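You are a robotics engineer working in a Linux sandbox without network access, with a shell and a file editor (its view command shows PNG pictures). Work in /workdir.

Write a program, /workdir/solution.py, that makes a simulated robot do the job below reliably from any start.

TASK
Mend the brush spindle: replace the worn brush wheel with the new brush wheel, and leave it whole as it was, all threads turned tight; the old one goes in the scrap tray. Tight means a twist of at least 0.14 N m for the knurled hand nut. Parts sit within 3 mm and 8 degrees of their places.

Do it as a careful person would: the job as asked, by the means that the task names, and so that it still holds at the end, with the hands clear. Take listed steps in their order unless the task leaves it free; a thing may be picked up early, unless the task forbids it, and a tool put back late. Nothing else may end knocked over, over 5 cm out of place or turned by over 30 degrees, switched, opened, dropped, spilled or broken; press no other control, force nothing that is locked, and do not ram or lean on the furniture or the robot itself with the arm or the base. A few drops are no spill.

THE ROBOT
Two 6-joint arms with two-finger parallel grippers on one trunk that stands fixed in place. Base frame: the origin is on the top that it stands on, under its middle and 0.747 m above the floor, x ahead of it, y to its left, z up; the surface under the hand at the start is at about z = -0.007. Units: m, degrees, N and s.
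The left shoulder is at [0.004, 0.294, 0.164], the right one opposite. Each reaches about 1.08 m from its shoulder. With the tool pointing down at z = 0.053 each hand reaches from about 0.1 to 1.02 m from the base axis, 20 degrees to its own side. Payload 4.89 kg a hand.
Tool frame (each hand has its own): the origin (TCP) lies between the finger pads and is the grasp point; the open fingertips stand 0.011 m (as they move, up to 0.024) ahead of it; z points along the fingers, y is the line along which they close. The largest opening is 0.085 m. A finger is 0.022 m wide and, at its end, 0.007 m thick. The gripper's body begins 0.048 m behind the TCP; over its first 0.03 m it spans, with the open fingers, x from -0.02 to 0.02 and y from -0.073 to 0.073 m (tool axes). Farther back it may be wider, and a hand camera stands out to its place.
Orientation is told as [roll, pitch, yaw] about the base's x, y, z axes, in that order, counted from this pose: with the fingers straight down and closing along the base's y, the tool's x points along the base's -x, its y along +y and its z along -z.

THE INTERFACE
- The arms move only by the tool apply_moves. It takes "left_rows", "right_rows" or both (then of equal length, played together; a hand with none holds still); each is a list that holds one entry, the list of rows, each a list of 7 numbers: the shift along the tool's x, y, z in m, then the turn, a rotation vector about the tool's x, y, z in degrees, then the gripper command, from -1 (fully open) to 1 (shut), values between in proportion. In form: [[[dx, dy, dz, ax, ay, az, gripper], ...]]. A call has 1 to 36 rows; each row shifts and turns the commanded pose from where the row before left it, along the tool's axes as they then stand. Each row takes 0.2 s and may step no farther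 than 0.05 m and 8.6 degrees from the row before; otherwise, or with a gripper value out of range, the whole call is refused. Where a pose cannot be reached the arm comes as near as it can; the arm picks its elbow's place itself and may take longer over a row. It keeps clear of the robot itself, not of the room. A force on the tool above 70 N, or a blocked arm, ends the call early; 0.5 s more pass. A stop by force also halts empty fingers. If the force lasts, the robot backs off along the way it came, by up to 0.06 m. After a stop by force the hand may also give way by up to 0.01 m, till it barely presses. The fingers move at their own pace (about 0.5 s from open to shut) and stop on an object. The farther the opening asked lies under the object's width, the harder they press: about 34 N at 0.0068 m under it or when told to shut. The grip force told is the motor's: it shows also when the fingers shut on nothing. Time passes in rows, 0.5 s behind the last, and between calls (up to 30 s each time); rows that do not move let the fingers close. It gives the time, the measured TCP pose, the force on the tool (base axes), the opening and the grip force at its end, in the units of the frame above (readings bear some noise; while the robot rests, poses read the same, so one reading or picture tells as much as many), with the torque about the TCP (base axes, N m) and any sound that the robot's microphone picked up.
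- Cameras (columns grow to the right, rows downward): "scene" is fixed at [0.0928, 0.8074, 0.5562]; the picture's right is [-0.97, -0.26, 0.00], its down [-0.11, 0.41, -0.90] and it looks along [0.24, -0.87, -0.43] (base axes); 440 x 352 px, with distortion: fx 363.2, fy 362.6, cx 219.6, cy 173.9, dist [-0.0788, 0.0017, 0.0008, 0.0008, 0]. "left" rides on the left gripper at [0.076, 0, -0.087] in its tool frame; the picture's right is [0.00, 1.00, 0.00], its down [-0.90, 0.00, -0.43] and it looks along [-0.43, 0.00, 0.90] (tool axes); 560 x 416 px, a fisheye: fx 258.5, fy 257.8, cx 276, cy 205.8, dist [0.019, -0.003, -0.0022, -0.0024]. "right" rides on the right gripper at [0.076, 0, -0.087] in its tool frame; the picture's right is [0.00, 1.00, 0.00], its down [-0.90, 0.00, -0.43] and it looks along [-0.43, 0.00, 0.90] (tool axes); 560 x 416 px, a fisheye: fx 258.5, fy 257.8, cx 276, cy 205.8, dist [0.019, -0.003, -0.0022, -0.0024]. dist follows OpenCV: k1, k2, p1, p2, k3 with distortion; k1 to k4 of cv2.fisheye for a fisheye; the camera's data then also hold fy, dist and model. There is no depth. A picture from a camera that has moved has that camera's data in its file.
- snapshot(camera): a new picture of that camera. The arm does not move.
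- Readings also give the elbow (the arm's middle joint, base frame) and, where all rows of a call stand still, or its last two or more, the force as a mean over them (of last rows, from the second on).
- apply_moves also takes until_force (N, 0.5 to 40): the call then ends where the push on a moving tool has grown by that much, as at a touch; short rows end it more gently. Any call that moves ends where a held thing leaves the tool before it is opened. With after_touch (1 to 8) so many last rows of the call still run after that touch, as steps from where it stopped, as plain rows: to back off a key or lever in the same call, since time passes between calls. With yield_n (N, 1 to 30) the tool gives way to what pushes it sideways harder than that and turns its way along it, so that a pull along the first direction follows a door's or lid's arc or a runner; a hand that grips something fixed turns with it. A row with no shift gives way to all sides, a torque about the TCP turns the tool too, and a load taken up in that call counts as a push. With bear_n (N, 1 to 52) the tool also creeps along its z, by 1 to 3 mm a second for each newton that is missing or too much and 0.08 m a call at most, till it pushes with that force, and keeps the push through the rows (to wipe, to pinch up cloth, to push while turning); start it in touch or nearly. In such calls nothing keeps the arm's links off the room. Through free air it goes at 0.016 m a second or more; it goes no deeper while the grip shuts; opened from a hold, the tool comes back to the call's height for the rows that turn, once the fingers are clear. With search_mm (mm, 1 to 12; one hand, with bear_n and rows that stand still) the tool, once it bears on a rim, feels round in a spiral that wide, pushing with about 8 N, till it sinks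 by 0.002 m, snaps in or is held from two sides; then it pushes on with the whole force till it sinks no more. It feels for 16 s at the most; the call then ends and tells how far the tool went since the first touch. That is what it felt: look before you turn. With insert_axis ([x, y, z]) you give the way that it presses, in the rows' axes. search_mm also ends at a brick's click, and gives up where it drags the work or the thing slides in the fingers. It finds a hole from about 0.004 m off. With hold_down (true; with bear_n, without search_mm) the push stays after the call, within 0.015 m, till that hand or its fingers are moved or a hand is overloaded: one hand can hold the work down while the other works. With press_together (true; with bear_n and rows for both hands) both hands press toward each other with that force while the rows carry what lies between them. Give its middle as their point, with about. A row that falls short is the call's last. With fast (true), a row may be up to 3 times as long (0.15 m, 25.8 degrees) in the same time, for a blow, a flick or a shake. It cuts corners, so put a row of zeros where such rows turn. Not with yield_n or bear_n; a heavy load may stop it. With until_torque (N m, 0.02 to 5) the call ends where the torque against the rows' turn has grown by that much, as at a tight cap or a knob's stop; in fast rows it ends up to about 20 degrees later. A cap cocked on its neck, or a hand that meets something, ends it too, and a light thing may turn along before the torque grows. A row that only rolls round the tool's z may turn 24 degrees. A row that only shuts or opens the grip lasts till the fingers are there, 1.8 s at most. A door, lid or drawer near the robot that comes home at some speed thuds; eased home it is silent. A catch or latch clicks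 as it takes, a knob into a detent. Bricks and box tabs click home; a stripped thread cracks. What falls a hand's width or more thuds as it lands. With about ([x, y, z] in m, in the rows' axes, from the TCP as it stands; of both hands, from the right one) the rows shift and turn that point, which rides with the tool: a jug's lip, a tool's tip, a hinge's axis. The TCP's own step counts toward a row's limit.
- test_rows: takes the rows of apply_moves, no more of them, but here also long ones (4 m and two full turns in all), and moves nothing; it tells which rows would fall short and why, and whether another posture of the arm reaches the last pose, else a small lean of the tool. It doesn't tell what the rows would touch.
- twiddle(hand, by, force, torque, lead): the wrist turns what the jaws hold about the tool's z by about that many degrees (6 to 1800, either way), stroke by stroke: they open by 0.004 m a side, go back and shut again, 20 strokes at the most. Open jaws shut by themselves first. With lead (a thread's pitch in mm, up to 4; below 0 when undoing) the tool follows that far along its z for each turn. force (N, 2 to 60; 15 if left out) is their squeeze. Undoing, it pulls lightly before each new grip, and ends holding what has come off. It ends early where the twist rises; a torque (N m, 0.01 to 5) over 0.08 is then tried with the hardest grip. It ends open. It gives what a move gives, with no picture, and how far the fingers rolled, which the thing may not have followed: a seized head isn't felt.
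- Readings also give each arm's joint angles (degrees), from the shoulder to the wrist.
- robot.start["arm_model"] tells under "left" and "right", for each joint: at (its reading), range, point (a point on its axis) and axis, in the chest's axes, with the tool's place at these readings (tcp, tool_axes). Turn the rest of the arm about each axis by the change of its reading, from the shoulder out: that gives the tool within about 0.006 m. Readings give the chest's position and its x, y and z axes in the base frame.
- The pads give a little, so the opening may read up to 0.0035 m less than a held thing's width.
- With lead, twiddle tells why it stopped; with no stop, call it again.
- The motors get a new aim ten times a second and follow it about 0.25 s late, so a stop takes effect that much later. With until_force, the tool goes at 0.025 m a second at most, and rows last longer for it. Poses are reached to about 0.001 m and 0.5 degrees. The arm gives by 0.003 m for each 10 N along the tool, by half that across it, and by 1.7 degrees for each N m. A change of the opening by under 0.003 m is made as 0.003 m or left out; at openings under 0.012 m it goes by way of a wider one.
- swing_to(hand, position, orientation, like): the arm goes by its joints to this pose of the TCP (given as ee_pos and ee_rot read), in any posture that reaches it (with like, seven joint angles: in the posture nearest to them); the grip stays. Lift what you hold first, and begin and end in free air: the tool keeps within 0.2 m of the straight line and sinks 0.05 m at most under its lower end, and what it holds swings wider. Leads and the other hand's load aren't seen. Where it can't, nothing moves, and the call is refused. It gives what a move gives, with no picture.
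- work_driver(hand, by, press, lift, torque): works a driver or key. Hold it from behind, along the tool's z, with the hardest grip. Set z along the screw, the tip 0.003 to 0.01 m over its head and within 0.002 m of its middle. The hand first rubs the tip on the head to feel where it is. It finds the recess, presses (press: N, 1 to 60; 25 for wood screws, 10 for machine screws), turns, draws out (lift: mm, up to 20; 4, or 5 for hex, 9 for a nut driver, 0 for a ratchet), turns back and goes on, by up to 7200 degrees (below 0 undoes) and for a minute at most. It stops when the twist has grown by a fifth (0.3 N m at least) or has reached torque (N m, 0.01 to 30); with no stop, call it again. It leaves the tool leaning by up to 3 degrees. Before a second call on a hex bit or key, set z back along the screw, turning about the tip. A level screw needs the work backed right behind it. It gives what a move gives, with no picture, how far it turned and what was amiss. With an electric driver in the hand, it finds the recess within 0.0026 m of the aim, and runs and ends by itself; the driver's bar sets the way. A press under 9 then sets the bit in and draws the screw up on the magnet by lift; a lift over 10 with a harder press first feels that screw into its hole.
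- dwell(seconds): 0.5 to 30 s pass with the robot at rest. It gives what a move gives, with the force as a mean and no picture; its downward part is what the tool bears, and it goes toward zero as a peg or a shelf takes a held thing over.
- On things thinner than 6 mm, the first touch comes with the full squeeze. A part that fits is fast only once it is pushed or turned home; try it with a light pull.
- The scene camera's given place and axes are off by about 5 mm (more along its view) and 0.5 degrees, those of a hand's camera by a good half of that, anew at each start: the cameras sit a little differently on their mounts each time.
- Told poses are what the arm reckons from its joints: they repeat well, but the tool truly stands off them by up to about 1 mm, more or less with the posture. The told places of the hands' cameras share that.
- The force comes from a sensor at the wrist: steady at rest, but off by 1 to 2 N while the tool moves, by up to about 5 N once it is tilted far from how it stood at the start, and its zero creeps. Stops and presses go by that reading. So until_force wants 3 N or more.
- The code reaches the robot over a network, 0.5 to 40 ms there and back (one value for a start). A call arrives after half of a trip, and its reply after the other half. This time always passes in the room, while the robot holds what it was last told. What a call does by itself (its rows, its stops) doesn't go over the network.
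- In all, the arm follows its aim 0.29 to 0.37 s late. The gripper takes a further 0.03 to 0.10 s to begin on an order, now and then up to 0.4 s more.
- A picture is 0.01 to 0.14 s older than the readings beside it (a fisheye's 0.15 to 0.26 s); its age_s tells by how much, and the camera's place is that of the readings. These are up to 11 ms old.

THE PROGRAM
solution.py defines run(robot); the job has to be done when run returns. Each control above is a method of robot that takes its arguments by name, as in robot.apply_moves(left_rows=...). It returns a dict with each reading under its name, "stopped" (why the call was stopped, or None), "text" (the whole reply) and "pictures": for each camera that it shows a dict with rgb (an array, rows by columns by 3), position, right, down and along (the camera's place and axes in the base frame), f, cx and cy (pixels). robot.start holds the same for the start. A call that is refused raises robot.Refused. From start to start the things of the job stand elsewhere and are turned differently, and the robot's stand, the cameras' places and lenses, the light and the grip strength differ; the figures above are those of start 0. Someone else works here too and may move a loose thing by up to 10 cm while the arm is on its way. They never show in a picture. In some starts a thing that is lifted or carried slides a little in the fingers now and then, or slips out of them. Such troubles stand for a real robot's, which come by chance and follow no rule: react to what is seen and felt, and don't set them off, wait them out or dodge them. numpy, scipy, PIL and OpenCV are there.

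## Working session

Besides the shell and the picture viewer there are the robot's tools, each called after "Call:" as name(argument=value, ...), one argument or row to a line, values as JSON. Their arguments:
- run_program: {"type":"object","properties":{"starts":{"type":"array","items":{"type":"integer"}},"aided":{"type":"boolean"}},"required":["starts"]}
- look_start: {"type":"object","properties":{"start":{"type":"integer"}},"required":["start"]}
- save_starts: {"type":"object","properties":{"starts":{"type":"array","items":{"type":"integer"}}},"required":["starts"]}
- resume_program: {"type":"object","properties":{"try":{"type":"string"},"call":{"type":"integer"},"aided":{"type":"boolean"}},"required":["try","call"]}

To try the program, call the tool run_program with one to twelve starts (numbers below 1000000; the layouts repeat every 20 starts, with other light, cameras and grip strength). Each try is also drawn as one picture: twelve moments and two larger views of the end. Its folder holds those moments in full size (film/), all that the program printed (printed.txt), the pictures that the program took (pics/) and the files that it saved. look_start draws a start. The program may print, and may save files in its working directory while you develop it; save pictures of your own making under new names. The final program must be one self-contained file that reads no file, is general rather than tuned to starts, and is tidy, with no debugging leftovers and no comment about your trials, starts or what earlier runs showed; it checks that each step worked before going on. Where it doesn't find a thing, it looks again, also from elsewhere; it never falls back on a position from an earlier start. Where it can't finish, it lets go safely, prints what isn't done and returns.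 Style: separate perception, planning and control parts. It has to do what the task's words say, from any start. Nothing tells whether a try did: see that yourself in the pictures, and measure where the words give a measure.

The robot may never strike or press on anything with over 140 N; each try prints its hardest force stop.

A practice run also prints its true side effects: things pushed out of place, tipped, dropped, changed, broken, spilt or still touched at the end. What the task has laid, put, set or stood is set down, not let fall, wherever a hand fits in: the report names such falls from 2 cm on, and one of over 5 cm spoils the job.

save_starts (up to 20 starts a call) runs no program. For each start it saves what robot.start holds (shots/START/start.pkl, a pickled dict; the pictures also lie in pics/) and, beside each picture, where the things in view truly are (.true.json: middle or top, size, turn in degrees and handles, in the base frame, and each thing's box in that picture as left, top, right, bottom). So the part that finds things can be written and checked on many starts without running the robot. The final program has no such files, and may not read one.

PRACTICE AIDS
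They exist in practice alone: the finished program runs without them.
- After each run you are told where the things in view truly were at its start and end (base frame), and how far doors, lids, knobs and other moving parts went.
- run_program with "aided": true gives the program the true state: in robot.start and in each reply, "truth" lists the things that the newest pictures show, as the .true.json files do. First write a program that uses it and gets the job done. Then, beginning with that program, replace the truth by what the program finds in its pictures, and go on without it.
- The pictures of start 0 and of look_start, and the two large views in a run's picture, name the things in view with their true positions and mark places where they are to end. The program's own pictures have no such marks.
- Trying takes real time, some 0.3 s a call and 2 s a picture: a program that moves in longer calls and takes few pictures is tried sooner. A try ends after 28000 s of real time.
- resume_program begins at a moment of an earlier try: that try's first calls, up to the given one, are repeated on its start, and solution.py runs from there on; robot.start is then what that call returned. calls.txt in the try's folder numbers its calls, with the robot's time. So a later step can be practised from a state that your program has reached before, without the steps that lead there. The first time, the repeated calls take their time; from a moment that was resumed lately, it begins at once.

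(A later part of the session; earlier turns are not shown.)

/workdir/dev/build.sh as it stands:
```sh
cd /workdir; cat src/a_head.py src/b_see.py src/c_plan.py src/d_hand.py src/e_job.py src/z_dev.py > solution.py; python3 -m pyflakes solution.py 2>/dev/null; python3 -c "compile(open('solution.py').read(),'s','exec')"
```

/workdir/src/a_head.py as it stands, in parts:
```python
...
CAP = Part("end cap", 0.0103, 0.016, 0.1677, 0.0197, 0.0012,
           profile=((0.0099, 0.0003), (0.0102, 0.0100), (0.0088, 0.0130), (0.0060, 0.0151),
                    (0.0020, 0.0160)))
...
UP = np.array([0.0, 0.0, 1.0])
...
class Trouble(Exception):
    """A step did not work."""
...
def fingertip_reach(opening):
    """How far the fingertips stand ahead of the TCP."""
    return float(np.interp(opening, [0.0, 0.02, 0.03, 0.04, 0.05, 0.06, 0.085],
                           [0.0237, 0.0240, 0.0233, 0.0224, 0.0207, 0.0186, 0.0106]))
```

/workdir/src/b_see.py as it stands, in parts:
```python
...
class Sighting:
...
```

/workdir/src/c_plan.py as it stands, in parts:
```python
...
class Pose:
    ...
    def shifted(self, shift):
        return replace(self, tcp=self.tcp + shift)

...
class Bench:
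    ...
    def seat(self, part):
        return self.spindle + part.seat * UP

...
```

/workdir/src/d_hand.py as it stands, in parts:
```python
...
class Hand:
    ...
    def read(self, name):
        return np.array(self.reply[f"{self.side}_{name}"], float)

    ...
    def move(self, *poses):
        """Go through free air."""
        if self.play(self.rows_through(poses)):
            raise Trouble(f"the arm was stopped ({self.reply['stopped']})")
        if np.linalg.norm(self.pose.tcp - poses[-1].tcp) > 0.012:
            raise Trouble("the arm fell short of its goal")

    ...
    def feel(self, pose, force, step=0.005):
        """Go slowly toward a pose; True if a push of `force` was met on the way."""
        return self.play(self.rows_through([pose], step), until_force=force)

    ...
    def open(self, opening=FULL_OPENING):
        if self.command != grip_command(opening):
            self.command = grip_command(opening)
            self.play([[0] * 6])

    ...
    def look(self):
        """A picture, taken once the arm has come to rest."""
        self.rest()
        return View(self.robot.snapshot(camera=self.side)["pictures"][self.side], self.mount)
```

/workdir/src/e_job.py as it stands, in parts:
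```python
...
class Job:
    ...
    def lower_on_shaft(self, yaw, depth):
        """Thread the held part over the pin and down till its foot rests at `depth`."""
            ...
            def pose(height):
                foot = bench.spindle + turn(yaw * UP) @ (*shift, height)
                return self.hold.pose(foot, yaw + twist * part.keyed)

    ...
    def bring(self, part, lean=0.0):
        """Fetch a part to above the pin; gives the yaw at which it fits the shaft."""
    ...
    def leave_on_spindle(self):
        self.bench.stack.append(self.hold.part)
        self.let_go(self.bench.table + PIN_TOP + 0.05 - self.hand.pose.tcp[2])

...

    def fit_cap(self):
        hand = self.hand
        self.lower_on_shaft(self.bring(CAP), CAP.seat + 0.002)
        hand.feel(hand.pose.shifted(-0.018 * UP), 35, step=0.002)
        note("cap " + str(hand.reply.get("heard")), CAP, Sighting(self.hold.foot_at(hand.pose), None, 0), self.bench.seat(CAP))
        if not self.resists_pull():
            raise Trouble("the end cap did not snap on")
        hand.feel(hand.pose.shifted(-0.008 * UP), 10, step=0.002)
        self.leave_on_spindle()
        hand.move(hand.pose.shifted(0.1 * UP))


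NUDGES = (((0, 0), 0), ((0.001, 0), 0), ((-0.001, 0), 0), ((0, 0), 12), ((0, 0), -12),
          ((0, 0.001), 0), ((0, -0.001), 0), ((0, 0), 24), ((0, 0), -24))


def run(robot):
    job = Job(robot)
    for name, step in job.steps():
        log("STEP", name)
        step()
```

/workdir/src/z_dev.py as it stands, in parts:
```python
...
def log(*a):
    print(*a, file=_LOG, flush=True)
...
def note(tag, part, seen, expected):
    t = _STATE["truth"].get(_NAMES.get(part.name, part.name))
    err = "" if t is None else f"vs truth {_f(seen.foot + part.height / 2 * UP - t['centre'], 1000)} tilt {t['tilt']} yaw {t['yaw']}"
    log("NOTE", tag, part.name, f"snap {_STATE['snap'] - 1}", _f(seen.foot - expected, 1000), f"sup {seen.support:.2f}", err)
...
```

```bash
cd /workdir && grep -h "NOTE\|STEP" runs/010_start1/log.txt | cut -c1-130; grep -v "^ \|^Trace" runs/010_start1/log.txt | tail -12 | cut -c1-330
```

```text
STEP find the spindle, the tray and the new wheel
STEP take off the end cap
NOTE spindle end cap snap 10 [0.2 0.1 0.0] sup 0.99 vs truth [-0.1 0.0 -0.2] tilt 0 yaw -142.0
NOTE hold end cap snap 11 [0.3 -0.0 0.0] sup 0.97 vs truth [0.1 -0.2 -0.2] tilt 0 yaw -144.0
NOTE set end cap snap 11 [-0.1 -0.6 -0.5] sup 0.00 vs truth [-0.7 -0.6 24.4] tilt 0 yaw -145.0
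STEP take off the hand nut
NOTE spindle hand nut snap 12 [-0.3 0.1 0.0] sup 0.75 vs truth [-0.5 0.1 -0.4] tilt 0 yaw -142.0
NOTE hold hand nut snap 13 [0.8 -0.2 0.0] sup 0.65 vs truth [0.5 -0.5 -0.4] tilt 0 yaw -142.0
NOTE set hand nut snap 13 [0.2 -0.3 0.6] sup 0.00 vs truth [0.2 -0.3 26.5] tilt 0 yaw -132.0
STEP take off the clamp flange
NOTE spindle clamp flange snap 14 [-0.1 0.1 0.0] sup 0.70 vs truth [-0.4 -0.0 0.4] tilt 0 yaw -142.0
NOTE hold clamp flange snap 15 [1.1 -0.0 0.0] sup 0.50 vs truth [0.8 -0.4 0.4] tilt 0 yaw -142.0
NOTE set clamp flange snap 15 [-0.2 0.4 -0.1] sup 0.00 vs truth [-0.2 0.4 21.8] tilt 0 yaw 173.0
STEP take off the buffing wheel
NOTE spindle buffing wheel snap 16 [-0.1 -0.6 0.0] sup 0.74 vs truth [-0.3 -0.7 0.4] tilt 0 yaw -142.0
NOTE hold buffing wheel snap 17 [0.0 -0.0 0.0] sup 0.63 vs truth [-0.3 -0.7 -0.6] tilt 0 yaw -142.0
NOTE set buffing wheel snap 17 [0.4 -0.2 -0.3] sup 0.00 vs truth [0.4 -0.2 38.1] tilt 0 yaw 173.0
STEP take off the spacer
NOTE spindle spacer snap 18 [0.0 -0.0 0.0] sup 0.75 vs truth [-0.2 -0.1 -0.5] tilt 0 yaw -142.0
NOTE hold spacer snap 19 [-0.6 0.0 0.0] sup 0.59 vs truth [0.1 0.4 -0.5] tilt 0 yaw -142.0
NOTE set spacer snap 19 [0.2 -0.1 -0.2] sup 0.00 vs truth [0.1 0.0 25.4] tilt 0 yaw 173.0
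STEP lay the worn brush wheel in the scrap tray
NOTE spindle worn brush wheel snap 20 [0.1 0.6 0.0] sup 0.69 vs truth [-0.2 0.5 -0.5] tilt 0 yaw -142.0
NOTE hold worn brush wheel snap 21 [0.2 -0.0 0.0] sup 0.34 vs truth [-0.0 0.1 -0.5] tilt 0 yaw -142.0
NOTE set worn brush wheel snap 21 [0.0 -0.0 -0.1] sup 0.00 vs truth [4.3 -2.6 40.7] tilt 0 yaw -171.0
STEP fit the new brush wheel
NOTE table new brush wheel snap 23 [1.3 -0.0 0.0] sup 0.67 vs truth [0.8 -0.2 -0.4] tilt 0 yaw -107.0
NOTE hold new brush wheel snap 24 [0.1 0.0 0.0] sup 0.40 vs truth [0.9 0.3 -0.4] tilt 0 yaw -106.0
NOTE hold new brush wheel snap 25 [0.3 0.1 0.0] sup 0.42 vs truth [0.2 -0.3 0.1] tilt 0 yaw -85.0
NOTE lower new brush wheel snap 25 [0.4 0.1 -0.0] sup 0.00 vs truth [0.1 -0.0 -0.6] tilt 0 yaw -84.0
STEP fit the spacer
NOTE table spacer snap 26 [-0.8 0.2 0.0] sup 0.80 vs truth [-0.8 0.2 -0.4] tilt 0 yaw 174.0
NOTE hold spacer snap 27 [-0.1 0.1 0.0] sup 0.67 vs truth [-0.7 -0.4 -0.4] tilt 0 yaw 173.0
NOTE hold spacer snap 28 [-0.1 -0.0 0.0] sup 0.67 vs truth [-0.3 0.2 -0.3] tilt 0 yaw -156.0
NOTE lower spacer snap 28 [0.1 0.1 0.1] sup 0.00 vs truth [-0.2 -0.0 -0.4] tilt 0 yaw -157.0
STEP fit the buffing wheel
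NOTE table buffing wheel snap 29 [0.5 -0.3 0.0] sup 0.74 vs truth [0.5 -0.3 -0.4] tilt 0 yaw 173.0
NOTE hold buffing wheel snap 30 [-0.5 0.3 0.0] sup 0.62 vs truth [-0.8 0.5 -0.4] tilt 0 yaw 173.0
NOTE hold buffing wheel snap 31 [-0.2 -0.0 0.0] sup 0.65 vs truth [-0.5 -0.6 -0.2] tilt 1 yaw -149.0
NOTE lower buffing wheel snap 31 [-0.2 -0.3 0.3] sup 0.00 vs truth [-0.5 -0.4 -0.4] tilt 0 yaw -149.0
STEP fit the clamp flange
NOTE table clamp flange snap 32 [-0.1 0.5 0.0] sup 0.65 vs truth [-0.1 0.5 -0.4] tilt 0 yaw 173.0
NOTE hold clamp flange snap 33 [-0.2 0.1 0.0] sup 0.64 vs truth [-0.2 -0.2 -0.4] tilt 0 yaw 173.0
NOTE hold clamp flange snap 34 [-0.5 -0.0 0.0] sup 0.56 vs truth [-0.7 -0.3 0.3] tilt 0 yaw -156.0
NOTE lower clamp flange snap 34 [0.7 0.2 0.2] sup 0.00 vs truth [0.4 0.1 0.6] tilt 0 yaw -157.0
STEP screw the hand nut tight
NOTE table hand nut snap 35 [0.1 0.1 0.0] sup 0.82 vs truth [0.1 0.1 0.1] tilt 0 yaw -132.0
NOTE hold hand nut snap 36 [0.7 0.0 0.0] sup 0.54 vs truth [0.8 -0.5 0.1] tilt 0 yaw -133.0
NOTE hold hand nut snap 37 [0.4 -0.4 0.0] sup 0.59 vs truth [0.5 -0.1 -0.2] tilt 0 yaw 3.0
NOTE lower hand nut snap 37 [0.1 -0.2 0.2] sup 0.00 vs truth [-0.1 -0.3 -0.0] tilt 0 yaw 3.0
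NOTE nut hand nut snap 37 [-0.2 0.1 0.7] sup 0.00 vs truth [-0.5 0.0 0.3] tilt 0 yaw 2.0
STEP press the end cap on
NOTE table end cap snap 38 [-0.0 -0.4 0.0] sup 0.97 vs truth [-0.0 -0.4 0.1] tilt 0 yaw -145.0
NOTE hold end cap snap 39 [-0.3 -0.0 0.0] sup 0.98 vs truth [-0.4 0.4 0.1] tilt 0 yaw -145.0
NOTE hold end cap snap 40 [-0.2 -0.0 0.0] sup 0.86 vs truth [-0.1 0.2 0.4] tilt 0 yaw -145.0
NOTE lower end cap snap 40 [0.2 -0.2 -0.6] sup 0.00 vs truth [-0.1 -0.3 0.2] tilt 0 yaw -146.0
NOTE cap snap end cap snap 40 [1.0 -0.1 -3.9] sup 0.00 vs truth [0.7 -0.2 -4.1] tilt 0 yaw -155.0
NOTE hold end cap snap 40 [-0.2 -0.0 0.0] sup 0.86 vs truth [-0.1 0.2 0.4] tilt 0 yaw -145.0
419 t557.2 fit_cap>lower_on_shaft>settle>move [430.0 59.0 203.1] [0.0 0.1 -0.1] F [0.9 0.0 -0.1] Tz -0.02 op 0.0205 42.8   | in hand [0.1 0.0 -0.8] t0
420 t558.3 fit_cap>lower_on_shaft>feel [429.6 58.8 196.0] [0.0 0.1 -0.1] F [0.7 -0.1 0.2] Tz 0.01 op 0.0205 42.9   | in hand [0.5 0.2 -0.7] t0
421 t559.8 fit_cap>lower_on_shaft>feel [430.0 58.7 191.5] [0.0 0.1 -0.1] F [1.0 0.2 0.8] Tz 0.0 op 0.0205 43.1 STOP stopped in row 5 (left hand): the force on the tool changed by as much as was asked; the commanded pose now lies on the row's line  | in hand [0.1 0.3 -0.2] t0
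NOTE lower end cap snap 40 [0.2 -0.2 -0.6] sup 0.00 vs truth [-0.1 -0.3 0.2] tilt 0 yaw -146.0
422 t562.3 fit_cap>feel [430.6 58.8 186.2] [-0.1 -0.4 -0.1] F [-2.2 3.2 29.6] Tz 0.01 op 0.0196 42.5  {'heard': 'snap'} | in hand [-0.7 0.2 4.1] t0
NOTE cap snap end cap snap 40 [1.0 -0.1 -3.9] sup 0.00 vs truth [0.7 -0.2 -4.1] tilt 0 yaw -155.0
423 t564.0 fit_cap>resists_pull>feel [430.6 58.8 186.2] [-0.1 -0.3 -0.1] F [-1.3 2.0 21.3] Tz 0.02 op 0.0196 42.7   | in hand [-0.7 0.2 4.1] t0
<run_path>.Trouble: the end cap did not snap on

424 t565.0 _run_code>look>rest [430.6 58.8 186.2] [0.0 -0.3 -0.1] F [-0.9 1.7 21.1] Tz 0.03 op 0.0196 42.6   | in hand [-0.7 0.2 4.1] t0
425 SNAP 41 _run_module_as_main>_run_code>look
```

```bash
cd /workdir && python3 - <<'E'
s=open('src/e_job.py').read()
a=s.index("    def fit_cap(self):"); b=s.index("NUDGES = (")
s=s[:a]+'''    def fit_cap(self):
        hand, bench = self.hand, self.bench
        if CAP not in bench.stack:
            self.lower_on_shaft(self.bring(CAP), CAP.seat + 0.002)
            self.leave_on_spindle()
        hand.open(0.0)
        top = replace(hand.pose, tcp=bench.seat(CAP) + (CAP.height + fingertip_reach(0.0)) * UP)
        hand.move(top.shifted(0.006 * UP))
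        for force in (15, 25, 40):
            hand.feel(top.shifted(-0.02 * UP), force, step=0.002)
            note("cap " + str(hand.reply.get("heard")), CAP, Sighting(hand.pose.tcp, None, 0), top.tcp)
            if "snap" in str(hand.reply.get("heard")):
                break
        else:
            raise Trouble("the end cap did not snap on")
        hand.move(top.shifted(0.1 * UP))
        hand.open()
        hand.look()


'''+s[b:]
open('src/e_job.py','w').write(s)
E
sh dev/build.sh; grep -h "pop\|snap'" runs/010_start*/log.txt | cut -c1-250
```

```text
44 t49.2 strip>take_off>feel [429.5 58.7 209.8] [-0.2 0.1 -0.1] F [0.3 0.0 -0.4] Tz -0.01 op 0.0205 42.6  {'heard': 'pop'} | in hand [-0.1 0.4 0.0] t0
422 t562.3 fit_cap>feel [430.6 58.8 186.2] [-0.1 -0.4 -0.1] F [-2.2 3.2 29.6] Tz 0.01 op 0.0196 42.5  {'heard': 'snap'} | in hand [-0.7 0.2 4.1] t0
41 t46.6 strip>take_off>feel [231.6 207.8 211.2] [0.3 0.2 0.3] F [0.6 0.3 -0.4] Tz 0.0 op 0.0199 37.7  {'heard': 'pop'} | in hand [-0.5 0.1 1.0] t1
418 t567.6 fit_cap>feel [232.6 207.3 188.1] [-0.1 -0.2 0.3] F [-4.8 1.4 34.1] Tz 0.05 op 0.0196 38.0  {'heard': 'snap'} | in hand [-0.8 -0.3 4.4] t0
```

Call:
run_program(
  starts=[2,3,4,5,6,7,8,9,10,12,15,17],
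  aided=true,
)

```text
start 2: the program ran to its end; ended at 167 s after 117 calls; force stops 0; side effects: none; picture: runs/011_start2/film.png
truly, at the start (base frame, m): spindle stand middle [0.209, 0.055, 0.088], turned -79.0 degrees; black brush wheel middle [0.209, 0.055, 0.056], turned -79.0 degrees; new brush wheel middle [0.337, 0.188, 0.013], turned 160.0 degrees; buffing wheel middle [0.209, 0.055, 0.128], turned -79.0 degrees; clamp flange middle [0.209, 0.055, 0.145], turned -79.0 degrees; knurled hand nut middle [0.209, 0.055, 0.158], turned -79.0 degrees; end cap middle [0.209, 0.055, 0.176], turned -79.0 degrees; worn brush wheel middle [0.209, 0.055, 0.092], turned -79.0 degrees; scrap tray inside top [0.33, -0.124, 0.004], turned -105.0 degrees; leaflet middle [0.589, 0.084, 0.133], turned -80.0 degrees; scrap tray middle [0.33, -0.124, 0.011], turned -105.0 degrees; bearing oil bottle cap middle [0.668, -0.387, 0.119], turned -84.0 degrees
truly, at the end (base frame, m): spindle stand middle [0.209, 0.055, 0.088], turned -79.0 degrees; black brush wheel middle [0.209, 0.055, 0.056], turned -79.0 degrees; new brush wheel middle [0.337, 0.188, 0.013], turned 160.0 degrees; buffing wheel middle [0.209, 0.055, 0.128], turned -79.0 degrees; clamp flange middle [0.209, 0.056, 0.145], turned -74.0 degrees; knurled hand nut middle [0.43, 0.0, 0.007], turned 14.0 degrees; end cap middle [0.37, 0.06, 0.008], turned -83.0 degrees; worn brush wheel middle [0.209, 0.055, 0.092], turned -79.0 degrees; scrap tray inside top [0.33, -0.124, 0.004], turned -105.0 degrees; scrap tray middle [0.33, -0.124, 0.011], turned -105.0 degrees; leaflet middle [0.589, 0.084, 0.133], turned -80.0 degrees
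FAILED Trouble('the clamp flange did not come off the shaft')
robot 167.1 s, real 229 s, calls 117

start 3: the program ran to its end; ended at 553 s after 425 calls; force stops 0; side effects: none; picture: runs/011_start3/film.png
truly, at the start (base frame, m): spindle stand middle [0.254, 0.073, 0.082], turned -109.0 degrees; black brush wheel middle [0.254, 0.073, 0.051], turned -109.0 degrees; new brush wheel middle [0.386, 0.28, 0.007], turned -131.0 degrees; buffing wheel middle [0.254, 0.073, 0.122], turned -109.0 degrees; clamp flange middle [0.254, 0.073, 0.139], turned -109.0 degrees; knurled hand nut middle [0.254, 0.073, 0.152], turned -109.0 degrees; end cap middle [0.254, 0.073, 0.17], turned -109.0 degrees; worn brush wheel middle [0.254, 0.073, 0.087], turned -109.0 degrees; scrap tray inside top [0.153, -0.15, -0.002], turned -80.0 degrees; spares box lid middle [0.674, 0.56, 0.061], turned -91.0 degrees; spares box middle [0.674, 0.56, 0.032], turned -91.0 degrees; leaflet middle [0.616, 0.117, 0.127], turned -98.0 degrees
truly, at the end (base frame, m): spindle stand middle [0.254, 0.073, 0.082], turned -109.0 degrees; black brush wheel middle [0.254, 0.073, 0.051], turned -109.0 degrees; new brush wheel middle [0.254, 0.073, 0.087], turned -108.0 degrees; buffing wheel middle [0.254, 0.073, 0.122], turned -106.0 degrees; clamp flange middle [0.253, 0.073, 0.139], turned -93.0 degrees; knurled hand nut middle [0.254, 0.073, 0.152], turned -29.0 degrees; end cap middle [0.254, 0.073, 0.17], turned -6.0 degrees; worn brush wheel middle [0.155, -0.149, 0.011], turned -108.0 degrees; scrap tray inside top [0.153, -0.15, -0.002], turned -80.0 degrees; scrap tray middle [0.153, -0.15, 0.005], turned -80.0 degrees; leaflet middle [0.616, 0.117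, 0.127], turned -98.0 degrees
robot 553.4 s, real 625 s, calls 425

start 4: the program ran to its end; ended at 344 s after 274 calls; force stops 0; side effects: bs brown is still touched; picture: runs/011_start4/film.png
truly, at the start (base frame, m): spindle stand middle [0.254, 0.011, 0.08], turned -92.0 degrees; black brush wheel middle [0.254, 0.011, 0.049], turned -92.0 degrees; new brush wheel middle [0.291, 0.171, 0.005], turned -135.0 degrees; buffing wheel middle [0.254, 0.011, 0.121], turned -92.0 degrees; clamp flange middle [0.254, 0.011, 0.138], turned -92.0 degrees; knurled hand nut middle [0.254, 0.011, 0.15], turned -92.0 degrees; end cap middle [0.254, 0.011, 0.168], turned -92.0 degrees; worn brush wheel middle [0.254, 0.011, 0.085], turned -92.0 degrees; scrap tray inside top [0.235, -0.205, -0.004], turned -135.0 degrees; leaflet middle [0.596, 0.004, 0.125], turned -89.0 degrees; bearing oil bottle cap middle [0.536, -0.537, 0.112], turned -103.0 degrees
truly, at the end (base frame, m): spindle stand middle [0.254, 0.011, 0.08], turned -92.0 degrees; black brush wheel middle [0.254, 0.012, 0.049], turned -92.0 degrees; new brush wheel middle [0.254, 0.011, 0.096], turned -158.0 degrees; brass spacer middle [0.37, -0.14, -0.002], turned -93.0 degrees; buffing wheel middle [0.41, 0.24, 0.005], turned -92.0 degrees; clamp flange middle [0.43, 0.02, -0.003], turned -93.0 degrees; knurled hand nut middle [0.39, 0.1, -0.001], turned -62.0 degrees; end cap middle [0.39, -0.06, 0.0], turned 86.0 degrees; worn brush wheel middle [0.235, -0.203, 0.009], turned -92.0 degrees; scrap tray inside top [0.235, -0.205, -0.004], turned -135.0 degrees; scrap tray middle [0.235, -0.205, 0.003], turned -135.0 degrees; leaflet middle [0.596, 0.004, 0.125],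 turned -89.0 degrees
FAILED Trouble('the new brush wheel did not go down the shaft')
robot 344.1 s, real 381 s, calls 274

start 5: the program ran to its end; ended at 287 s after 207 calls; force stops 0; side effects: none; picture: runs/011_start5/film.png
truly, at the start (base frame, m): spindle stand middle [0.235, 0.122, 0.081], turned -81.0 degrees; black brush wheel middle [0.235, 0.122, 0.05], turned -81.0 degrees; new brush wheel middle [0.275, 0.291, 0.006], turned -82.0 degrees; buffing wheel middle [0.235, 0.122, 0.122], turned -81.0 degrees; clamp flange middle [0.235, 0.122, 0.139], turned -81.0 degrees; knurled hand nut middle [0.235, 0.122, 0.151], turned -81.0 degrees; end cap middle [0.235, 0.122, 0.169], turned -81.0 degrees; worn brush wheel middle [0.235, 0.122, 0.086], turned -81.0 degrees; scrap tray inside top [0.19, -0.107, -0.002], turned -78.0 degrees; leaflet middle [0.521, 0.227, 0.126], turned -68.0 degrees; scrap tray middle [0.19, -0.107, 0.005], turned -78.0 degrees
truly, at the end (base frame, m): spindle stand middle [0.235, 0.122, 0.081], turned -81.0 degrees; black brush wheel middle [0.235, 0.122, 0.05], turned -81.0 degrees; brass spacer middle [0.235, 0.122, 0.068], turned -81.0 degrees; new brush wheel middle [0.28, 0.289, 0.006], turned -78.0 degrees; brass spacer middle [0.37, -0.14, -0.001], turned -81.0 degrees; buffing wheel middle [0.45, -0.059, 0.006], turned -81.0 degrees; clamp flange middle [0.331, -0.06, -0.002], turned -35.0 degrees; knurled hand nut middle [0.412, 0.08, 0.001], turned -60.0 degrees; end cap middle [0.351, 0.02, 0.002], turned -78.0 degrees; worn brush wheel middle [0.191, -0.104, 0.01], turned -80.0 degrees; scrap tray inside top [0.19, -0.107, -0.002], turned -78.0 degrees; leaflet middle [0.521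, 0.227, 0.126], turned -68.0 degrees; scrap tray middle [0.19, -0.107, 0.005], turned -78.0 degrees
FAILED Trouble('the arm was stopped (stopped in row 5 (left hand): the held thing left the tool; the commanded pose is now the measured one)')
robot 287.0 s, real 304 s, calls 207

start 6: the program ran to its end; ended at 377 s after 297 calls; force stops 0; side effects: none; picture: runs/011_start6/film.png
truly, at the start (base frame, m): spindle stand middle [0.343, 0.14, 0.082], turned -67.0 degrees; black brush wheel middle [0.343, 0.14, 0.051], turned -67.0 degrees; new brush wheel middle [0.23, 0.299, 0.007], turned -117.0 degrees; buffing wheel middle [0.343, 0.14, 0.123], turned -67.0 degrees; clamp flange middle [0.343, 0.14, 0.14], turned -67.0 degrees; knurled hand nut middle [0.343, 0.14, 0.152], turned -67.0 degrees; end cap middle [0.343, 0.14, 0.17], turned -67.0 degrees; worn brush wheel middle [0.343, 0.14, 0.087], turned -67.0 degrees; scrap tray inside top [0.387, -0.137, -0.001], turned -110.0 degrees; leaflet middle [0.576, 0.224, 0.127], turned -88.0 degrees
truly, at the end (base frame, m): spindle stand middle [0.343, 0.14, 0.082], turned -67.0 degrees; black brush wheel middle [0.343, 0.14, 0.051], turned -67.0 degrees; new brush wheel middle [0.343, 0.14, 0.087], turned -132.0 degrees; brass spacer middle [0.342, 0.14, 0.105], turned -82.0 degrees; buffing wheel middle [0.392, 0.46, 0.007], turned -73.0 degrees; clamp flange middle [0.211, 0.04, -0.001], turned -22.0 degrees; knurled hand nut middle [0.37, 0.3, 0.002], turned -11.0 degrees; end cap middle [0.191, 0.12, 0.003], turned -67.0 degrees; worn brush wheel middle [0.387, -0.136, 0.011], turned -83.0 degrees; scrap tray inside top [0.387, -0.137, -0.001], turned -110.0 degrees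; spares box lid middle [0.599, 0.65, 0.061], turned -78.0 degrees; leaflet middle [0.576, 0.224, 0.127], turned -88.0 degrees; spares box middle [0.599, 0.65, 0.033], turned -78.0 degrees
FAILED Trouble('the arm was stopped (stopped in row 4 (left hand): the held thing left the tool; the commanded pose is now the measured one)')
robot 376.6 s, real 380 s, calls 297

start 7: the program ran to its end; ended at 560 s after 437 calls; force stops 0; side effects: none; picture: runs/011_start7/film.png
truly, at the start (base frame, m): spindle stand middle [0.32, -0.024, 0.082], turned -33.0 degrees; black brush wheel middle [0.32, -0.024, 0.051], turned -33.0 degrees; new brush wheel middle [0.333, 0.199, 0.007], turned 66.0 degrees; buffing wheel middle [0.32, -0.024, 0.122], turned -33.0 degrees; clamp flange middle [0.32, -0.024, 0.139], turned -33.0 degrees; knurled hand nut middle [0.32, -0.024, 0.152], turned -33.0 degrees; end cap middle [0.32, -0.024, 0.17], turned -33.0 degrees; worn brush wheel middle [0.32, -0.024, 0.086], turned -33.0 degrees; scrap tray inside top [0.364, -0.239, -0.002], turned -112.0 degrees; leaflet middle [0.575, 0.013, 0.127], turned -89.0 degrees; bearing oil bottle cap middle [0.71, -0.491, 0.113], turned -90.0 degrees
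truly, at the end (base frame, m): spindle stand middle [0.32, -0.024, 0.082], turned -33.0 degrees; black brush wheel middle [0.32, -0.024, 0.051], turned -33.0 degrees; new brush wheel middle [0.32, -0.024, 0.086], turned 91.0 degrees; buffing wheel middle [0.32, -0.024, 0.122], turned -30.0 degrees; clamp flange middle [0.319, -0.024, 0.139], turned -67.0 degrees; knurled hand nut middle [0.32, -0.024, 0.152], turned 99.0 degrees; end cap middle [0.32, -0.024, 0.17], turned -74.0 degrees; worn brush wheel middle [0.365, -0.238, 0.011], turned -93.0 degrees; scrap tray inside top [0.364, -0.239, -0.002], turned -112.0 degrees; leaflet middle [0.575, 0.013, 0.127], turned -89.0 degrees; scrap tray middle [0.364, -0.239, 0.005], turned -112.0 degrees
robot 559.8 s, real 619 s, calls 437

start 8: the program ran to its end; ended at 545 s after 423 calls; force stops 0; side effects: none; picture: runs/011_start8/film.png
truly, at the start (base frame, m): spindle stand middle [0.349, 0.12, 0.082], turned -98.0 degrees; black brush wheel middle [0.349, 0.12, 0.051], turned -98.0 degrees; new brush wheel middle [0.309, 0.282, 0.007], turned -148.0 degrees; buffing wheel middle [0.349, 0.12, 0.122], turned -98.0 degrees; clamp flange middle [0.349, 0.12, 0.139], turned -98.0 degrees; knurled hand nut middle [0.349, 0.12, 0.152], turned -98.0 degrees; end cap middle [0.349, 0.12, 0.17], turned -98.0 degrees; worn brush wheel middle [0.349, 0.12, 0.086], turned -98.0 degrees; scrap tray inside top [0.338, -0.115, -0.002], turned -85.0 degrees; leaflet middle [0.599, 0.256, 0.127], turned -74.0 degrees; scrap tray middle [0.338, -0.115, 0.005], turned -85.0 degrees
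truly, at the end (base frame, m): spindle stand middle [0.349, 0.12, 0.082], turned -98.0 degrees; black brush wheel middle [0.349, 0.12, 0.051], turned -98.0 degrees; new brush wheel middle [0.349, 0.12, 0.086], turned -155.0 degrees; buffing wheel middle [0.35, 0.12, 0.122], turned -96.0 degrees; clamp flange middle [0.35, 0.12, 0.139], turned -98.0 degrees; knurled hand nut middle [0.349, 0.12, 0.152], turned 54.0 degrees; end cap middle [0.349, 0.12, 0.17], turned -86.0 degrees; worn brush wheel middle [0.339, -0.114, 0.011], turned -98.0 degrees; scrap tray inside top [0.338, -0.115, -0.002], turned -85.0 degrees; leaflet middle [0.599, 0.256, 0.127], turned -74.0 degrees; scrap tray middle [0.338, -0.115, 0.005], turned -85.0 degrees
robot 545.0 s, real 606 s, calls 423

start 9: the program ran to its end; ended at 354 s after 264 calls; force stops 0; side effects: bs brown is still touched; picture: runs/011_start9/film.png
truly, at the start (base frame, m): spindle stand middle [0.312, 0.054, 0.08], turned -51.0 degrees; black brush wheel middle [0.312, 0.054, 0.049], turned -51.0 degrees; new brush wheel middle [0.263, 0.246, 0.005], turned -49.0 degrees; buffing wheel middle [0.312, 0.054, 0.12], turned -51.0 degrees; clamp flange middle [0.312, 0.054, 0.137], turned -51.0 degrees; knurled hand nut middle [0.312, 0.054, 0.15], turned -51.0 degrees; end cap middle [0.312, 0.054, 0.168], turned -51.0 degrees; worn brush wheel middle [0.312, 0.054, 0.084], turned -51.0 degrees; scrap tray inside top [0.332, -0.131, -0.004], turned -80.0 degrees; leaflet middle [0.591, 0.044, 0.125], turned -85.0 degrees; bearing oil bottle cap middle [0.773, -0.377, 0.112], turned -78.0 degrees; scrap tray middle [0.332, -0.131, 0.003], turned -80.0 degrees
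truly, at the end (base frame, m): spindle stand middle [0.31, 0.054, 0.08], turned -48.0 degrees; black brush wheel middle [0.31, 0.054, 0.049], turned -48.0 degrees; new brush wheel middle [0.31, 0.054, 0.1], turned -57.0 degrees; brass spacer middle [0.192, -0.201, -0.002], turned -95.0 degrees; buffing wheel middle [0.471, 0.34, 0.005], turned -50.0 degrees; clamp flange middle [0.372, 0.28, -0.003], turned -5.0 degrees; knurled hand nut middle [0.151, 0.099, -0.001], turned -163.0 degrees; end cap middle [0.371, 0.2, 0.0], turned -143.0 degrees; worn brush wheel middle [0.333, -0.131, 0.009], turned -49.0 degrees; scrap tray inside top [0.332, -0.131, -0.004], turned -80.0 degrees; scrap tray middle [0.332, -0.131, 0.003], turned -80.0 degrees; leaflet middle [0.591, 0.044, 0.125], turned -85.0 degrees
FAILED Trouble('the new brush wheel did not go down the shaft')
robot 354.0 s, real 406 s, calls 264

start 10: the program ran to its end; ended at 547 s after 419 calls; force stops 0; side effects: none; picture: runs/011_start10/film.png
truly, at the start (base frame, m): spindle stand middle [0.452, 0.096, 0.081], turned -88.0 degrees; black brush wheel middle [0.452, 0.096, 0.05], turned -88.0 degrees; new brush wheel middle [0.253, 0.027, 0.006], turned 96.0 degrees; buffing wheel middle [0.452, 0.096, 0.122], turned -88.0 degrees; clamp flange middle [0.452, 0.096, 0.139], turned -88.0 degrees; knurled hand nut middle [0.452, 0.096, 0.151], turned -88.0 degrees; end cap middle [0.452, 0.096, 0.169], turned -88.0 degrees; worn brush wheel middle [0.452, 0.096, 0.086], turned -88.0 degrees; scrap tray inside top [0.443, -0.1, -0.003], turned -101.0 degrees; scrap tray middle [0.443, -0.1, 0.004], turned -101.0 degrees; leaflet middle [0.716, 0.114, 0.126], turned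 -91.0 degrees
truly, at the end (base frame, m): spindle stand middle [0.452, 0.096, 0.081], turned -88.0 degrees; black brush wheel middle [0.452, 0.096, 0.05], turned -88.0 degrees; new brush wheel middle [0.452, 0.096, 0.086], turned 92.0 degrees; buffing wheel middle [0.452, 0.096, 0.122], turned -82.0 degrees; clamp flange middle [0.452, 0.096, 0.139], turned -120.0 degrees; knurled hand nut middle [0.452, 0.096, 0.151], turned 49.0 degrees; end cap middle [0.452, 0.096, 0.169], turned -87.0 degrees; worn brush wheel middle [0.442, -0.103, 0.01], turned -88.0 degrees; scrap tray inside top [0.443, -0.1, -0.003], turned -101.0 degrees; leaflet middle [0.716, 0.114, 0.126], turned -91.0 degrees; scrap tray middle [0.443, -0.1, 0.004], turned -101.0 degrees
robot 547.3 s, real 643 s, calls 419

start 12: the program ran to its end; ended at 562 s after 432 calls; force stops 0; side effects: none; picture: runs/011_start12/film.png
truly, at the start (base frame, m): spindle stand middle [0.449, 0.137, 0.081], turned -83.0 degrees; black brush wheel middle [0.449, 0.137, 0.049], turned -83.0 degrees; new brush wheel middle [0.271, 0.149, 0.005], turned -28.0 degrees; buffing wheel middle [0.449, 0.137, 0.121], turned -83.0 degrees; clamp flange middle [0.449, 0.137, 0.138], turned -83.0 degrees; knurled hand nut middle [0.449, 0.137, 0.151], turned -83.0 degrees; end cap middle [0.449, 0.137, 0.169], turned -83.0 degrees; worn brush wheel middle [0.449, 0.137, 0.085], turned -83.0 degrees; scrap tray inside top [0.261, -0.018, -0.003], turned -105.0 degrees; leaflet middle [0.64, 0.083, 0.125], turned -99.0 degrees; scrap tray middle [0.261, -0.018, 0.004], turned -105.0 degrees
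truly, at the end (base frame, m): spindle stand middle [0.449, 0.137, 0.081], turned -84.0 degrees; black brush wheel middle [0.449, 0.137, 0.049], turned -84.0 degrees; new brush wheel middle [0.449, 0.137, 0.085], turned -18.0 degrees; buffing wheel middle [0.449, 0.137, 0.121], turned -78.0 degrees; clamp flange middle [0.449, 0.137, 0.138], turned -65.0 degrees; knurled hand nut middle [0.449, 0.137, 0.151], turned -6.0 degrees; end cap middle [0.449, 0.137, 0.169], turned -95.0 degrees; worn brush wheel middle [0.262, -0.017, 0.009], turned -84.0 degrees; scrap tray inside top [0.261, -0.018, -0.003], turned -105.0 degrees; leaflet middle [0.64, 0.083, 0.125], turned -99.0 degrees; scrap tray middle [0.261, -0.018, 0.004], turned -105.0 degrees
robot 561.8 s, real 654 s, calls 432

start 15: the program ran to its end; ended at 215 s after 157 calls; force stops 0; side effects: bs stand is still touched; bs worn is still touched; picture: runs/011_start15/film.png
truly, at the start (base frame, m): spindle stand middle [0.394, 0.168, 0.085], turned -127.0 degrees; black brush wheel middle [0.394, 0.168, 0.053], turned -127.0 degrees; new brush wheel middle [0.212, 0.326, 0.009], turned -130.0 degrees; buffing wheel middle [0.394, 0.168, 0.125], turned -127.0 degrees; clamp flange middle [0.394, 0.168, 0.142], turned -127.0 degrees; knurled hand nut middle [0.394, 0.168, 0.155], turned -127.0 degrees; end cap middle [0.394, 0.168, 0.173], turned -127.0 degrees; worn brush wheel middle [0.394, 0.168, 0.089], turned -127.0 degrees; scrap tray inside top [0.425, -0.036, 0.001], turned -108.0 degrees; leaflet middle [0.663, 0.025, 0.129], turned -96.0 degrees; scrap tray middle [0.425, -0.036, 0.008], turned -108.0 degrees
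truly, at the end (base frame, m): spindle stand middle [0.394, 0.168, 0.085], turned -127.0 degrees; black brush wheel middle [0.394, 0.167, 0.053], turned -128.0 degrees; new brush wheel middle [0.212, 0.326, 0.009], turned -130.0 degrees; brass spacer middle [0.087, 0.136, 0.002], turned -97.0 degrees; buffing wheel middle [0.191, 0.12, 0.009], turned -128.0 degrees; clamp flange middle [0.29, 0.04, 0.001], turned -128.0 degrees; knurled hand nut middle [0.509, 0.28, 0.004], turned -125.0 degrees; end cap middle [0.388, 0.318, 0.005], turned 145.0 degrees; worn brush wheel middle [0.394, 0.167, 0.089], turned -127.0 degrees; scrap tray inside top [0.425, -0.036, 0.001], turned -108.0 degrees; scrap tray middle [0.425, -0.036, 0.008], turned -108.0 degrees; leaflet middle [0.663, 0.025, 0.129], turned -96.0 degrees
FAILED Trouble('the fingers did not close on the spacer')
robot 215.4 s, real 269 s, calls 157

start 17: the program ran to its end; ended at 346 s after 272 calls; force stops 0; side effects: bs stand is still touched; picture: runs/011_start17/film.png
truly, at the start (base frame, m): spindle stand middle [0.377, 0.262, 0.079], turned -33.0 degrees; black brush wheel middle [0.377, 0.262, 0.048], turned -33.0 degrees; new brush wheel middle [0.222, 0.479, 0.004], turned 164.0 degrees; buffing wheel middle [0.377, 0.262, 0.12], turned -33.0 degrees; clamp flange middle [0.377, 0.262, 0.137], turned -33.0 degrees; knurled hand nut middle [0.377, 0.262, 0.149], turned -33.0 degrees; end cap middle [0.377, 0.262, 0.167], turned -33.0 degrees; worn brush wheel middle [0.377, 0.262, 0.084], turned -33.0 degrees; scrap tray inside top [0.344, 0.015, -0.005], turned -107.0 degrees; leaflet middle [0.607, 0.304, 0.124], turned -75.0 degrees; scrap tray middle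 [0.344, 0.015, 0.002], turned -107.0 degrees
truly, at the end (base frame, m): spindle stand middle [0.376, 0.261, 0.079], turned -32.0 degrees; black brush wheel middle [0.376, 0.262, 0.048], turned -32.0 degrees; new brush wheel middle [0.377, 0.262, 0.084], turned 148.0 degrees; brass spacer middle [0.21, 0.08, -0.003], turned -33.0 degrees; buffing wheel middle [0.37, 0.52, 0.004], turned -33.0 degrees; clamp flange middle [0.491, 0.101, -0.004], turned -33.0 degrees; knurled hand nut middle [0.251, 0.16, -0.002], turned -44.0 degrees; end cap middle [0.39, 0.42, -0.001], turned 13.0 degrees; worn brush wheel middle [0.346, 0.017, 0.008], turned -34.0 degrees; scrap tray inside top [0.344, 0.015, -0.005], turned -107.0 degrees; leaflet middle [0.607, 0.304, 0.124], turned -75.0 degrees; scrap tray middle [0.344, 0.015, 0.002], turned -107.0 degrees
FAILED Trouble('the arm was stopped (stopped in row 6 (left hand): the held thing left the tool; the commanded pose is now the measured one)')
robot 345.6 s, real 401 s, calls 272
```

```bash
cd /workdir && cat > dev/lg.sh <<'E'
# usage: lg.sh run n [skip]
grep -v "^ \|^Trace\|^$\|TEST\|SNAP\|>rest" runs/$1/log.txt | head -n -${3:-0} | tail -$2 | sed 's/stopped in row/r/; s/(left hand): the force on the tool changed by[^|{]*/force /; s/(left hand): //; s/; the commanded pose[^|{]*/ /; s/^\([0-9]* t[0-9.]*\) [a-z_>]*>\([a-z_]*>[a-z_]*\) /\1 \2 /; s/  */ /g' | cut -c1-210
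E
for s in 2 5 6 15 17; do echo "== $s"; sh dev/lg.sh 011_start$s 9; done
```

```text
== 2
106 t155.7 travel>move [208.2 56.1 215.4] [0.1 -0.2 -29.9] F [0.4 0.2 0.2] Tz 0.01 op 0.0853 0.0 
NOTE spindle clamp flange snap 14 [0.0 -0.0 0.0] sup 0.66 vs truth [-0.6 0.5 0.1] tilt 0 yaw -79.0
109 t157.7 take_off>open [208.4 56.0 215.3] [0.1 -0.2 -30.4] F [0.5 0.2 0.1] Tz 0.01 op 0.0634 0.1 
110 t160.5 take_off>feel [208.3 55.9 163.6] [0.1 -0.2 -29.9] F [0.2 0.0 0.2] Tz 0.02 op 0.0634 0.0 
111 t161.3 settle>move [208.4 55.8 163.5] [0.0 0.3 -29.9] F [0.4 -0.1 0.2] Tz 0.02 op 0.0634 0.1 
112 t162.9 shut_on>open [208.5 55.8 163.8] [0.1 0.3 -29.9] F [0.1 0.4 2.3] Tz 0.02 op 0.0439 40.7 
NOTE hold clamp flange snap 15 [0.2 -0.1 0.0] sup 0.57 vs truth [-0.3 0.7 0.1] tilt 0 yaw -78.0
115 t166.1 take_off>feel [209.2 55.5 205.8] [0.0 0.2 -29.9] F [0.3 -0.3 0.1] Tz -0.01 op 0.0 32.9 STOP r 9 the held thing left the tool | in hand [-0.5 0.3 -42.1] t0
<run_path>.Trouble: the clamp flange did not come off the shaft
== 5
196 t277.6 pick_up>move [278.2 288.8 62.8] [0.3 29.9 -30.0] F [-1.8 -0.8 0.0] Tz -0.18 op 0.0588 0.1 
197 t279.5 pick_up>feel [278.8 289.0 33.1] [-0.5 30.0 -30.4] F [-2.0 -0.4 -0.5] Tz -0.16 op 0.0588 0.0 
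198 t280.4 settle>move [277.7 289.9 33.1] [0.3 29.8 -29.5] F [-1.2 -0.9 -0.2] Tz -0.17 op 0.0588 0.1 
199 t281.3 settle>move [277.6 289.0 33.1] [0.0 30.2 -30.2] F [-2.1 -1.5 -0.6] Tz -0.22 op 0.0588 0.1 
200 t282.1 settle>move [278.7 289.8 33.0] [0.0 30.2 -30.2] F [-1.9 -0.8 -0.7] Tz -0.19 op 0.0588 0.1 
201 t283.2 shut_on>open [278.8 289.8 33.1] [0.0 30.2 -30.2] F [-1.9 -0.6 -0.5] Tz -0.2 op 0.038 42.9 
NOTE hold new brush wheel snap 24 [-0.4 0.2 0.0] sup 0.68 vs truth [-1.4 0.8 -1.7] tilt 0 yaw -82.0
205 t286.0 travel>move [278.1 289.6 182.3] [0.1 30.1 -30.1] F [-1.2 -0.3 -1.6] Tz -0.14 op 0.0 32.2 STOP r 5 the held thing left the tool | in hand [7.5 0.4 -147.5] t0
<run_path>.Trouble: the arm was stopped (r 5 the held thing left the tool 
== 6
285 t366.3 travel>move [391.0 460.8 84.4] [0.1 0.1 0.0] F [0.2 0.3 0.7] Tz 0.0 op 0.0851 0.1 
NOTE table buffing wheel snap 33 [0.2 0.0 0.0] sup 0.86 vs truth [0.2 0.0 0.6] tilt 0 yaw -74.0
288 t368.4 pick_up>open [391.0 460.6 84.4] [0.1 0.0 0.0] F [-0.1 0.3 0.7] Tz 0.0 op 0.0591 0.0 
289 t369.3 pick_up>move [390.2 460.2 64.1] [0.1 0.0 0.0] F [0.2 0.1 0.3] Tz 0.0 op 0.0591 0.1 
290 t371.4 pick_up>feel [390.4 460.2 33.5] [0.1 0.0 0.0] F [-0.1 0.3 0.7] Tz 0.0 op 0.0591 0.1 
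291 t373.1 shut_on>open [390.4 460.2 33.4] [0.1 0.0 0.0] F [0.0 0.3 1.1] Tz -0.01 op 0.0375 39.9 
NOTE hold buffing wheel snap 34 [0.0 0.0 0.0] sup 0.63 vs truth [0.3 0.3 0.6] tilt 0 yaw -74.0
295 t375.6 travel>move [390.0 460.2 173.7] [0.1 -0.1 0.0] F [0.3 0.1 -0.3] Tz -0.03 op 0.0 31.0 STOP r 4 the held thing left the tool | in hand [2.1 -0.3 -140.9] t0
<run_path>.Trouble: the arm was stopped (r 4 the held thing left the tool 
== 15
147 t202.8 take_off>open [190.3 120.2 84.0] [0.2 0.0 -0.1] F [0.1 -0.3 -0.3] Tz 0.0 op 0.0851 0.0 
148 t205.7 travel>move [394.8 167.3 210.0] [0.0 0.1 -0.1] F [-0.9 -0.2 -0.2] Tz 0.0 op 0.0851 0.1 
NOTE spindle spacer snap 18 [-3.7 -3.7 0.0] sup 0.42 vs truth [303.4 28.0 103.2] tilt 180 yaw -97.0
151 t207.7 take_off>open [394.8 167.3 210.0] [0.0 0.0 -0.1] F [-0.8 -0.2 -0.4] Tz 0.01 op 0.0481 0.1 
152 t211.7 take_off>feel [394.7 167.1 125.0] [0.0 0.1 -0.1] F [0.2 0.6 0.1] Tz 0.0 op 0.0481 0.2 
153 t212.4 settle>move [394.2 168.0 126.2] [0.0 0.0 0.4] F [-0.2 -0.3 -0.1] Tz -0.01 op 0.0481 0.0 
154 t213.2 settle>move [393.9 167.8 124.9] [0.0 0.1 -0.1] F [0.2 -0.1 0.1] Tz 0.01 op 0.0481 0.1 
155 t214.4 shut_on>open [394.3 167.9 126.4] [-0.1 0.0 -0.1] F [0.1 -0.2 2.4] Tz 0.07 op 0.0148 43.0 
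<run_path>.Trouble: the fingers did not close on the spacer
== 17
263 t337.4 settle>move [380.1 262.3 137.4] [0.1 30.4 12.4] F [0.8 4.5 -1.0] Tz -0.24 op 0.0383 41.8 | in hand [1.3 -0.5 -0.3] t0
264 t338.2 settle>move [380.3 262.4 137.5] [0.1 30.3 13.2] F [-5.8 1.5 3.6] Tz -0.14 op 0.0383 41.4 | in hand [1.0 -0.4 -0.4] t0
265 t339.1 settle>move [380.7 262.3 137.0] [0.1 30.4 13.1] F [-9.3 0.3 6.1] Tz -0.12 op 0.0383 42.0 | in hand [0.7 -0.3 -0.9] t0
266 t340.5 lower_on_shaft>feel [382.8 262.9 124.8] [-0.4 29.9 12.3] F [-3.5 -0.8 -0.8] Tz -0.04 op 0.0376 41.8 STOP r 4 force | in hand [-0.9 -0.4 -0.6] t1
NOTE lower new brush wheel snap 32 [0.5 -0.0 11.1] sup 0.00 vs truth [0.7 0.8 0.6] tilt 1 yaw 149.0
267 t341.4 lower_on_shaft>move [383.0 262.7 129.5] [0.1 29.8 13.0] F [-4.8 1.0 -1.5] Tz -0.08 op 0.0376 41.5 | in hand [-1.1 -0.4 -0.3] t1
NOTE hold new brush wheel snap 33 [-0.7 -0.2 0.0] sup 0.41 vs truth [0.4 0.5 0.4] tilt 1 yaw 149.0
270 t344.6 settle>move [382.4 257.9 131.1] [-0.3 29.6 -28.7] F [-0.4 -1.9 0.9] Tz -0.1 op 0.0149 41.7 STOP r 6 the held thing left the tool | in hand [-1.7 1.2 -17.9] t0
<run_path>.Trouble: the arm was stopped (r 6 the held thing left the tool 
```

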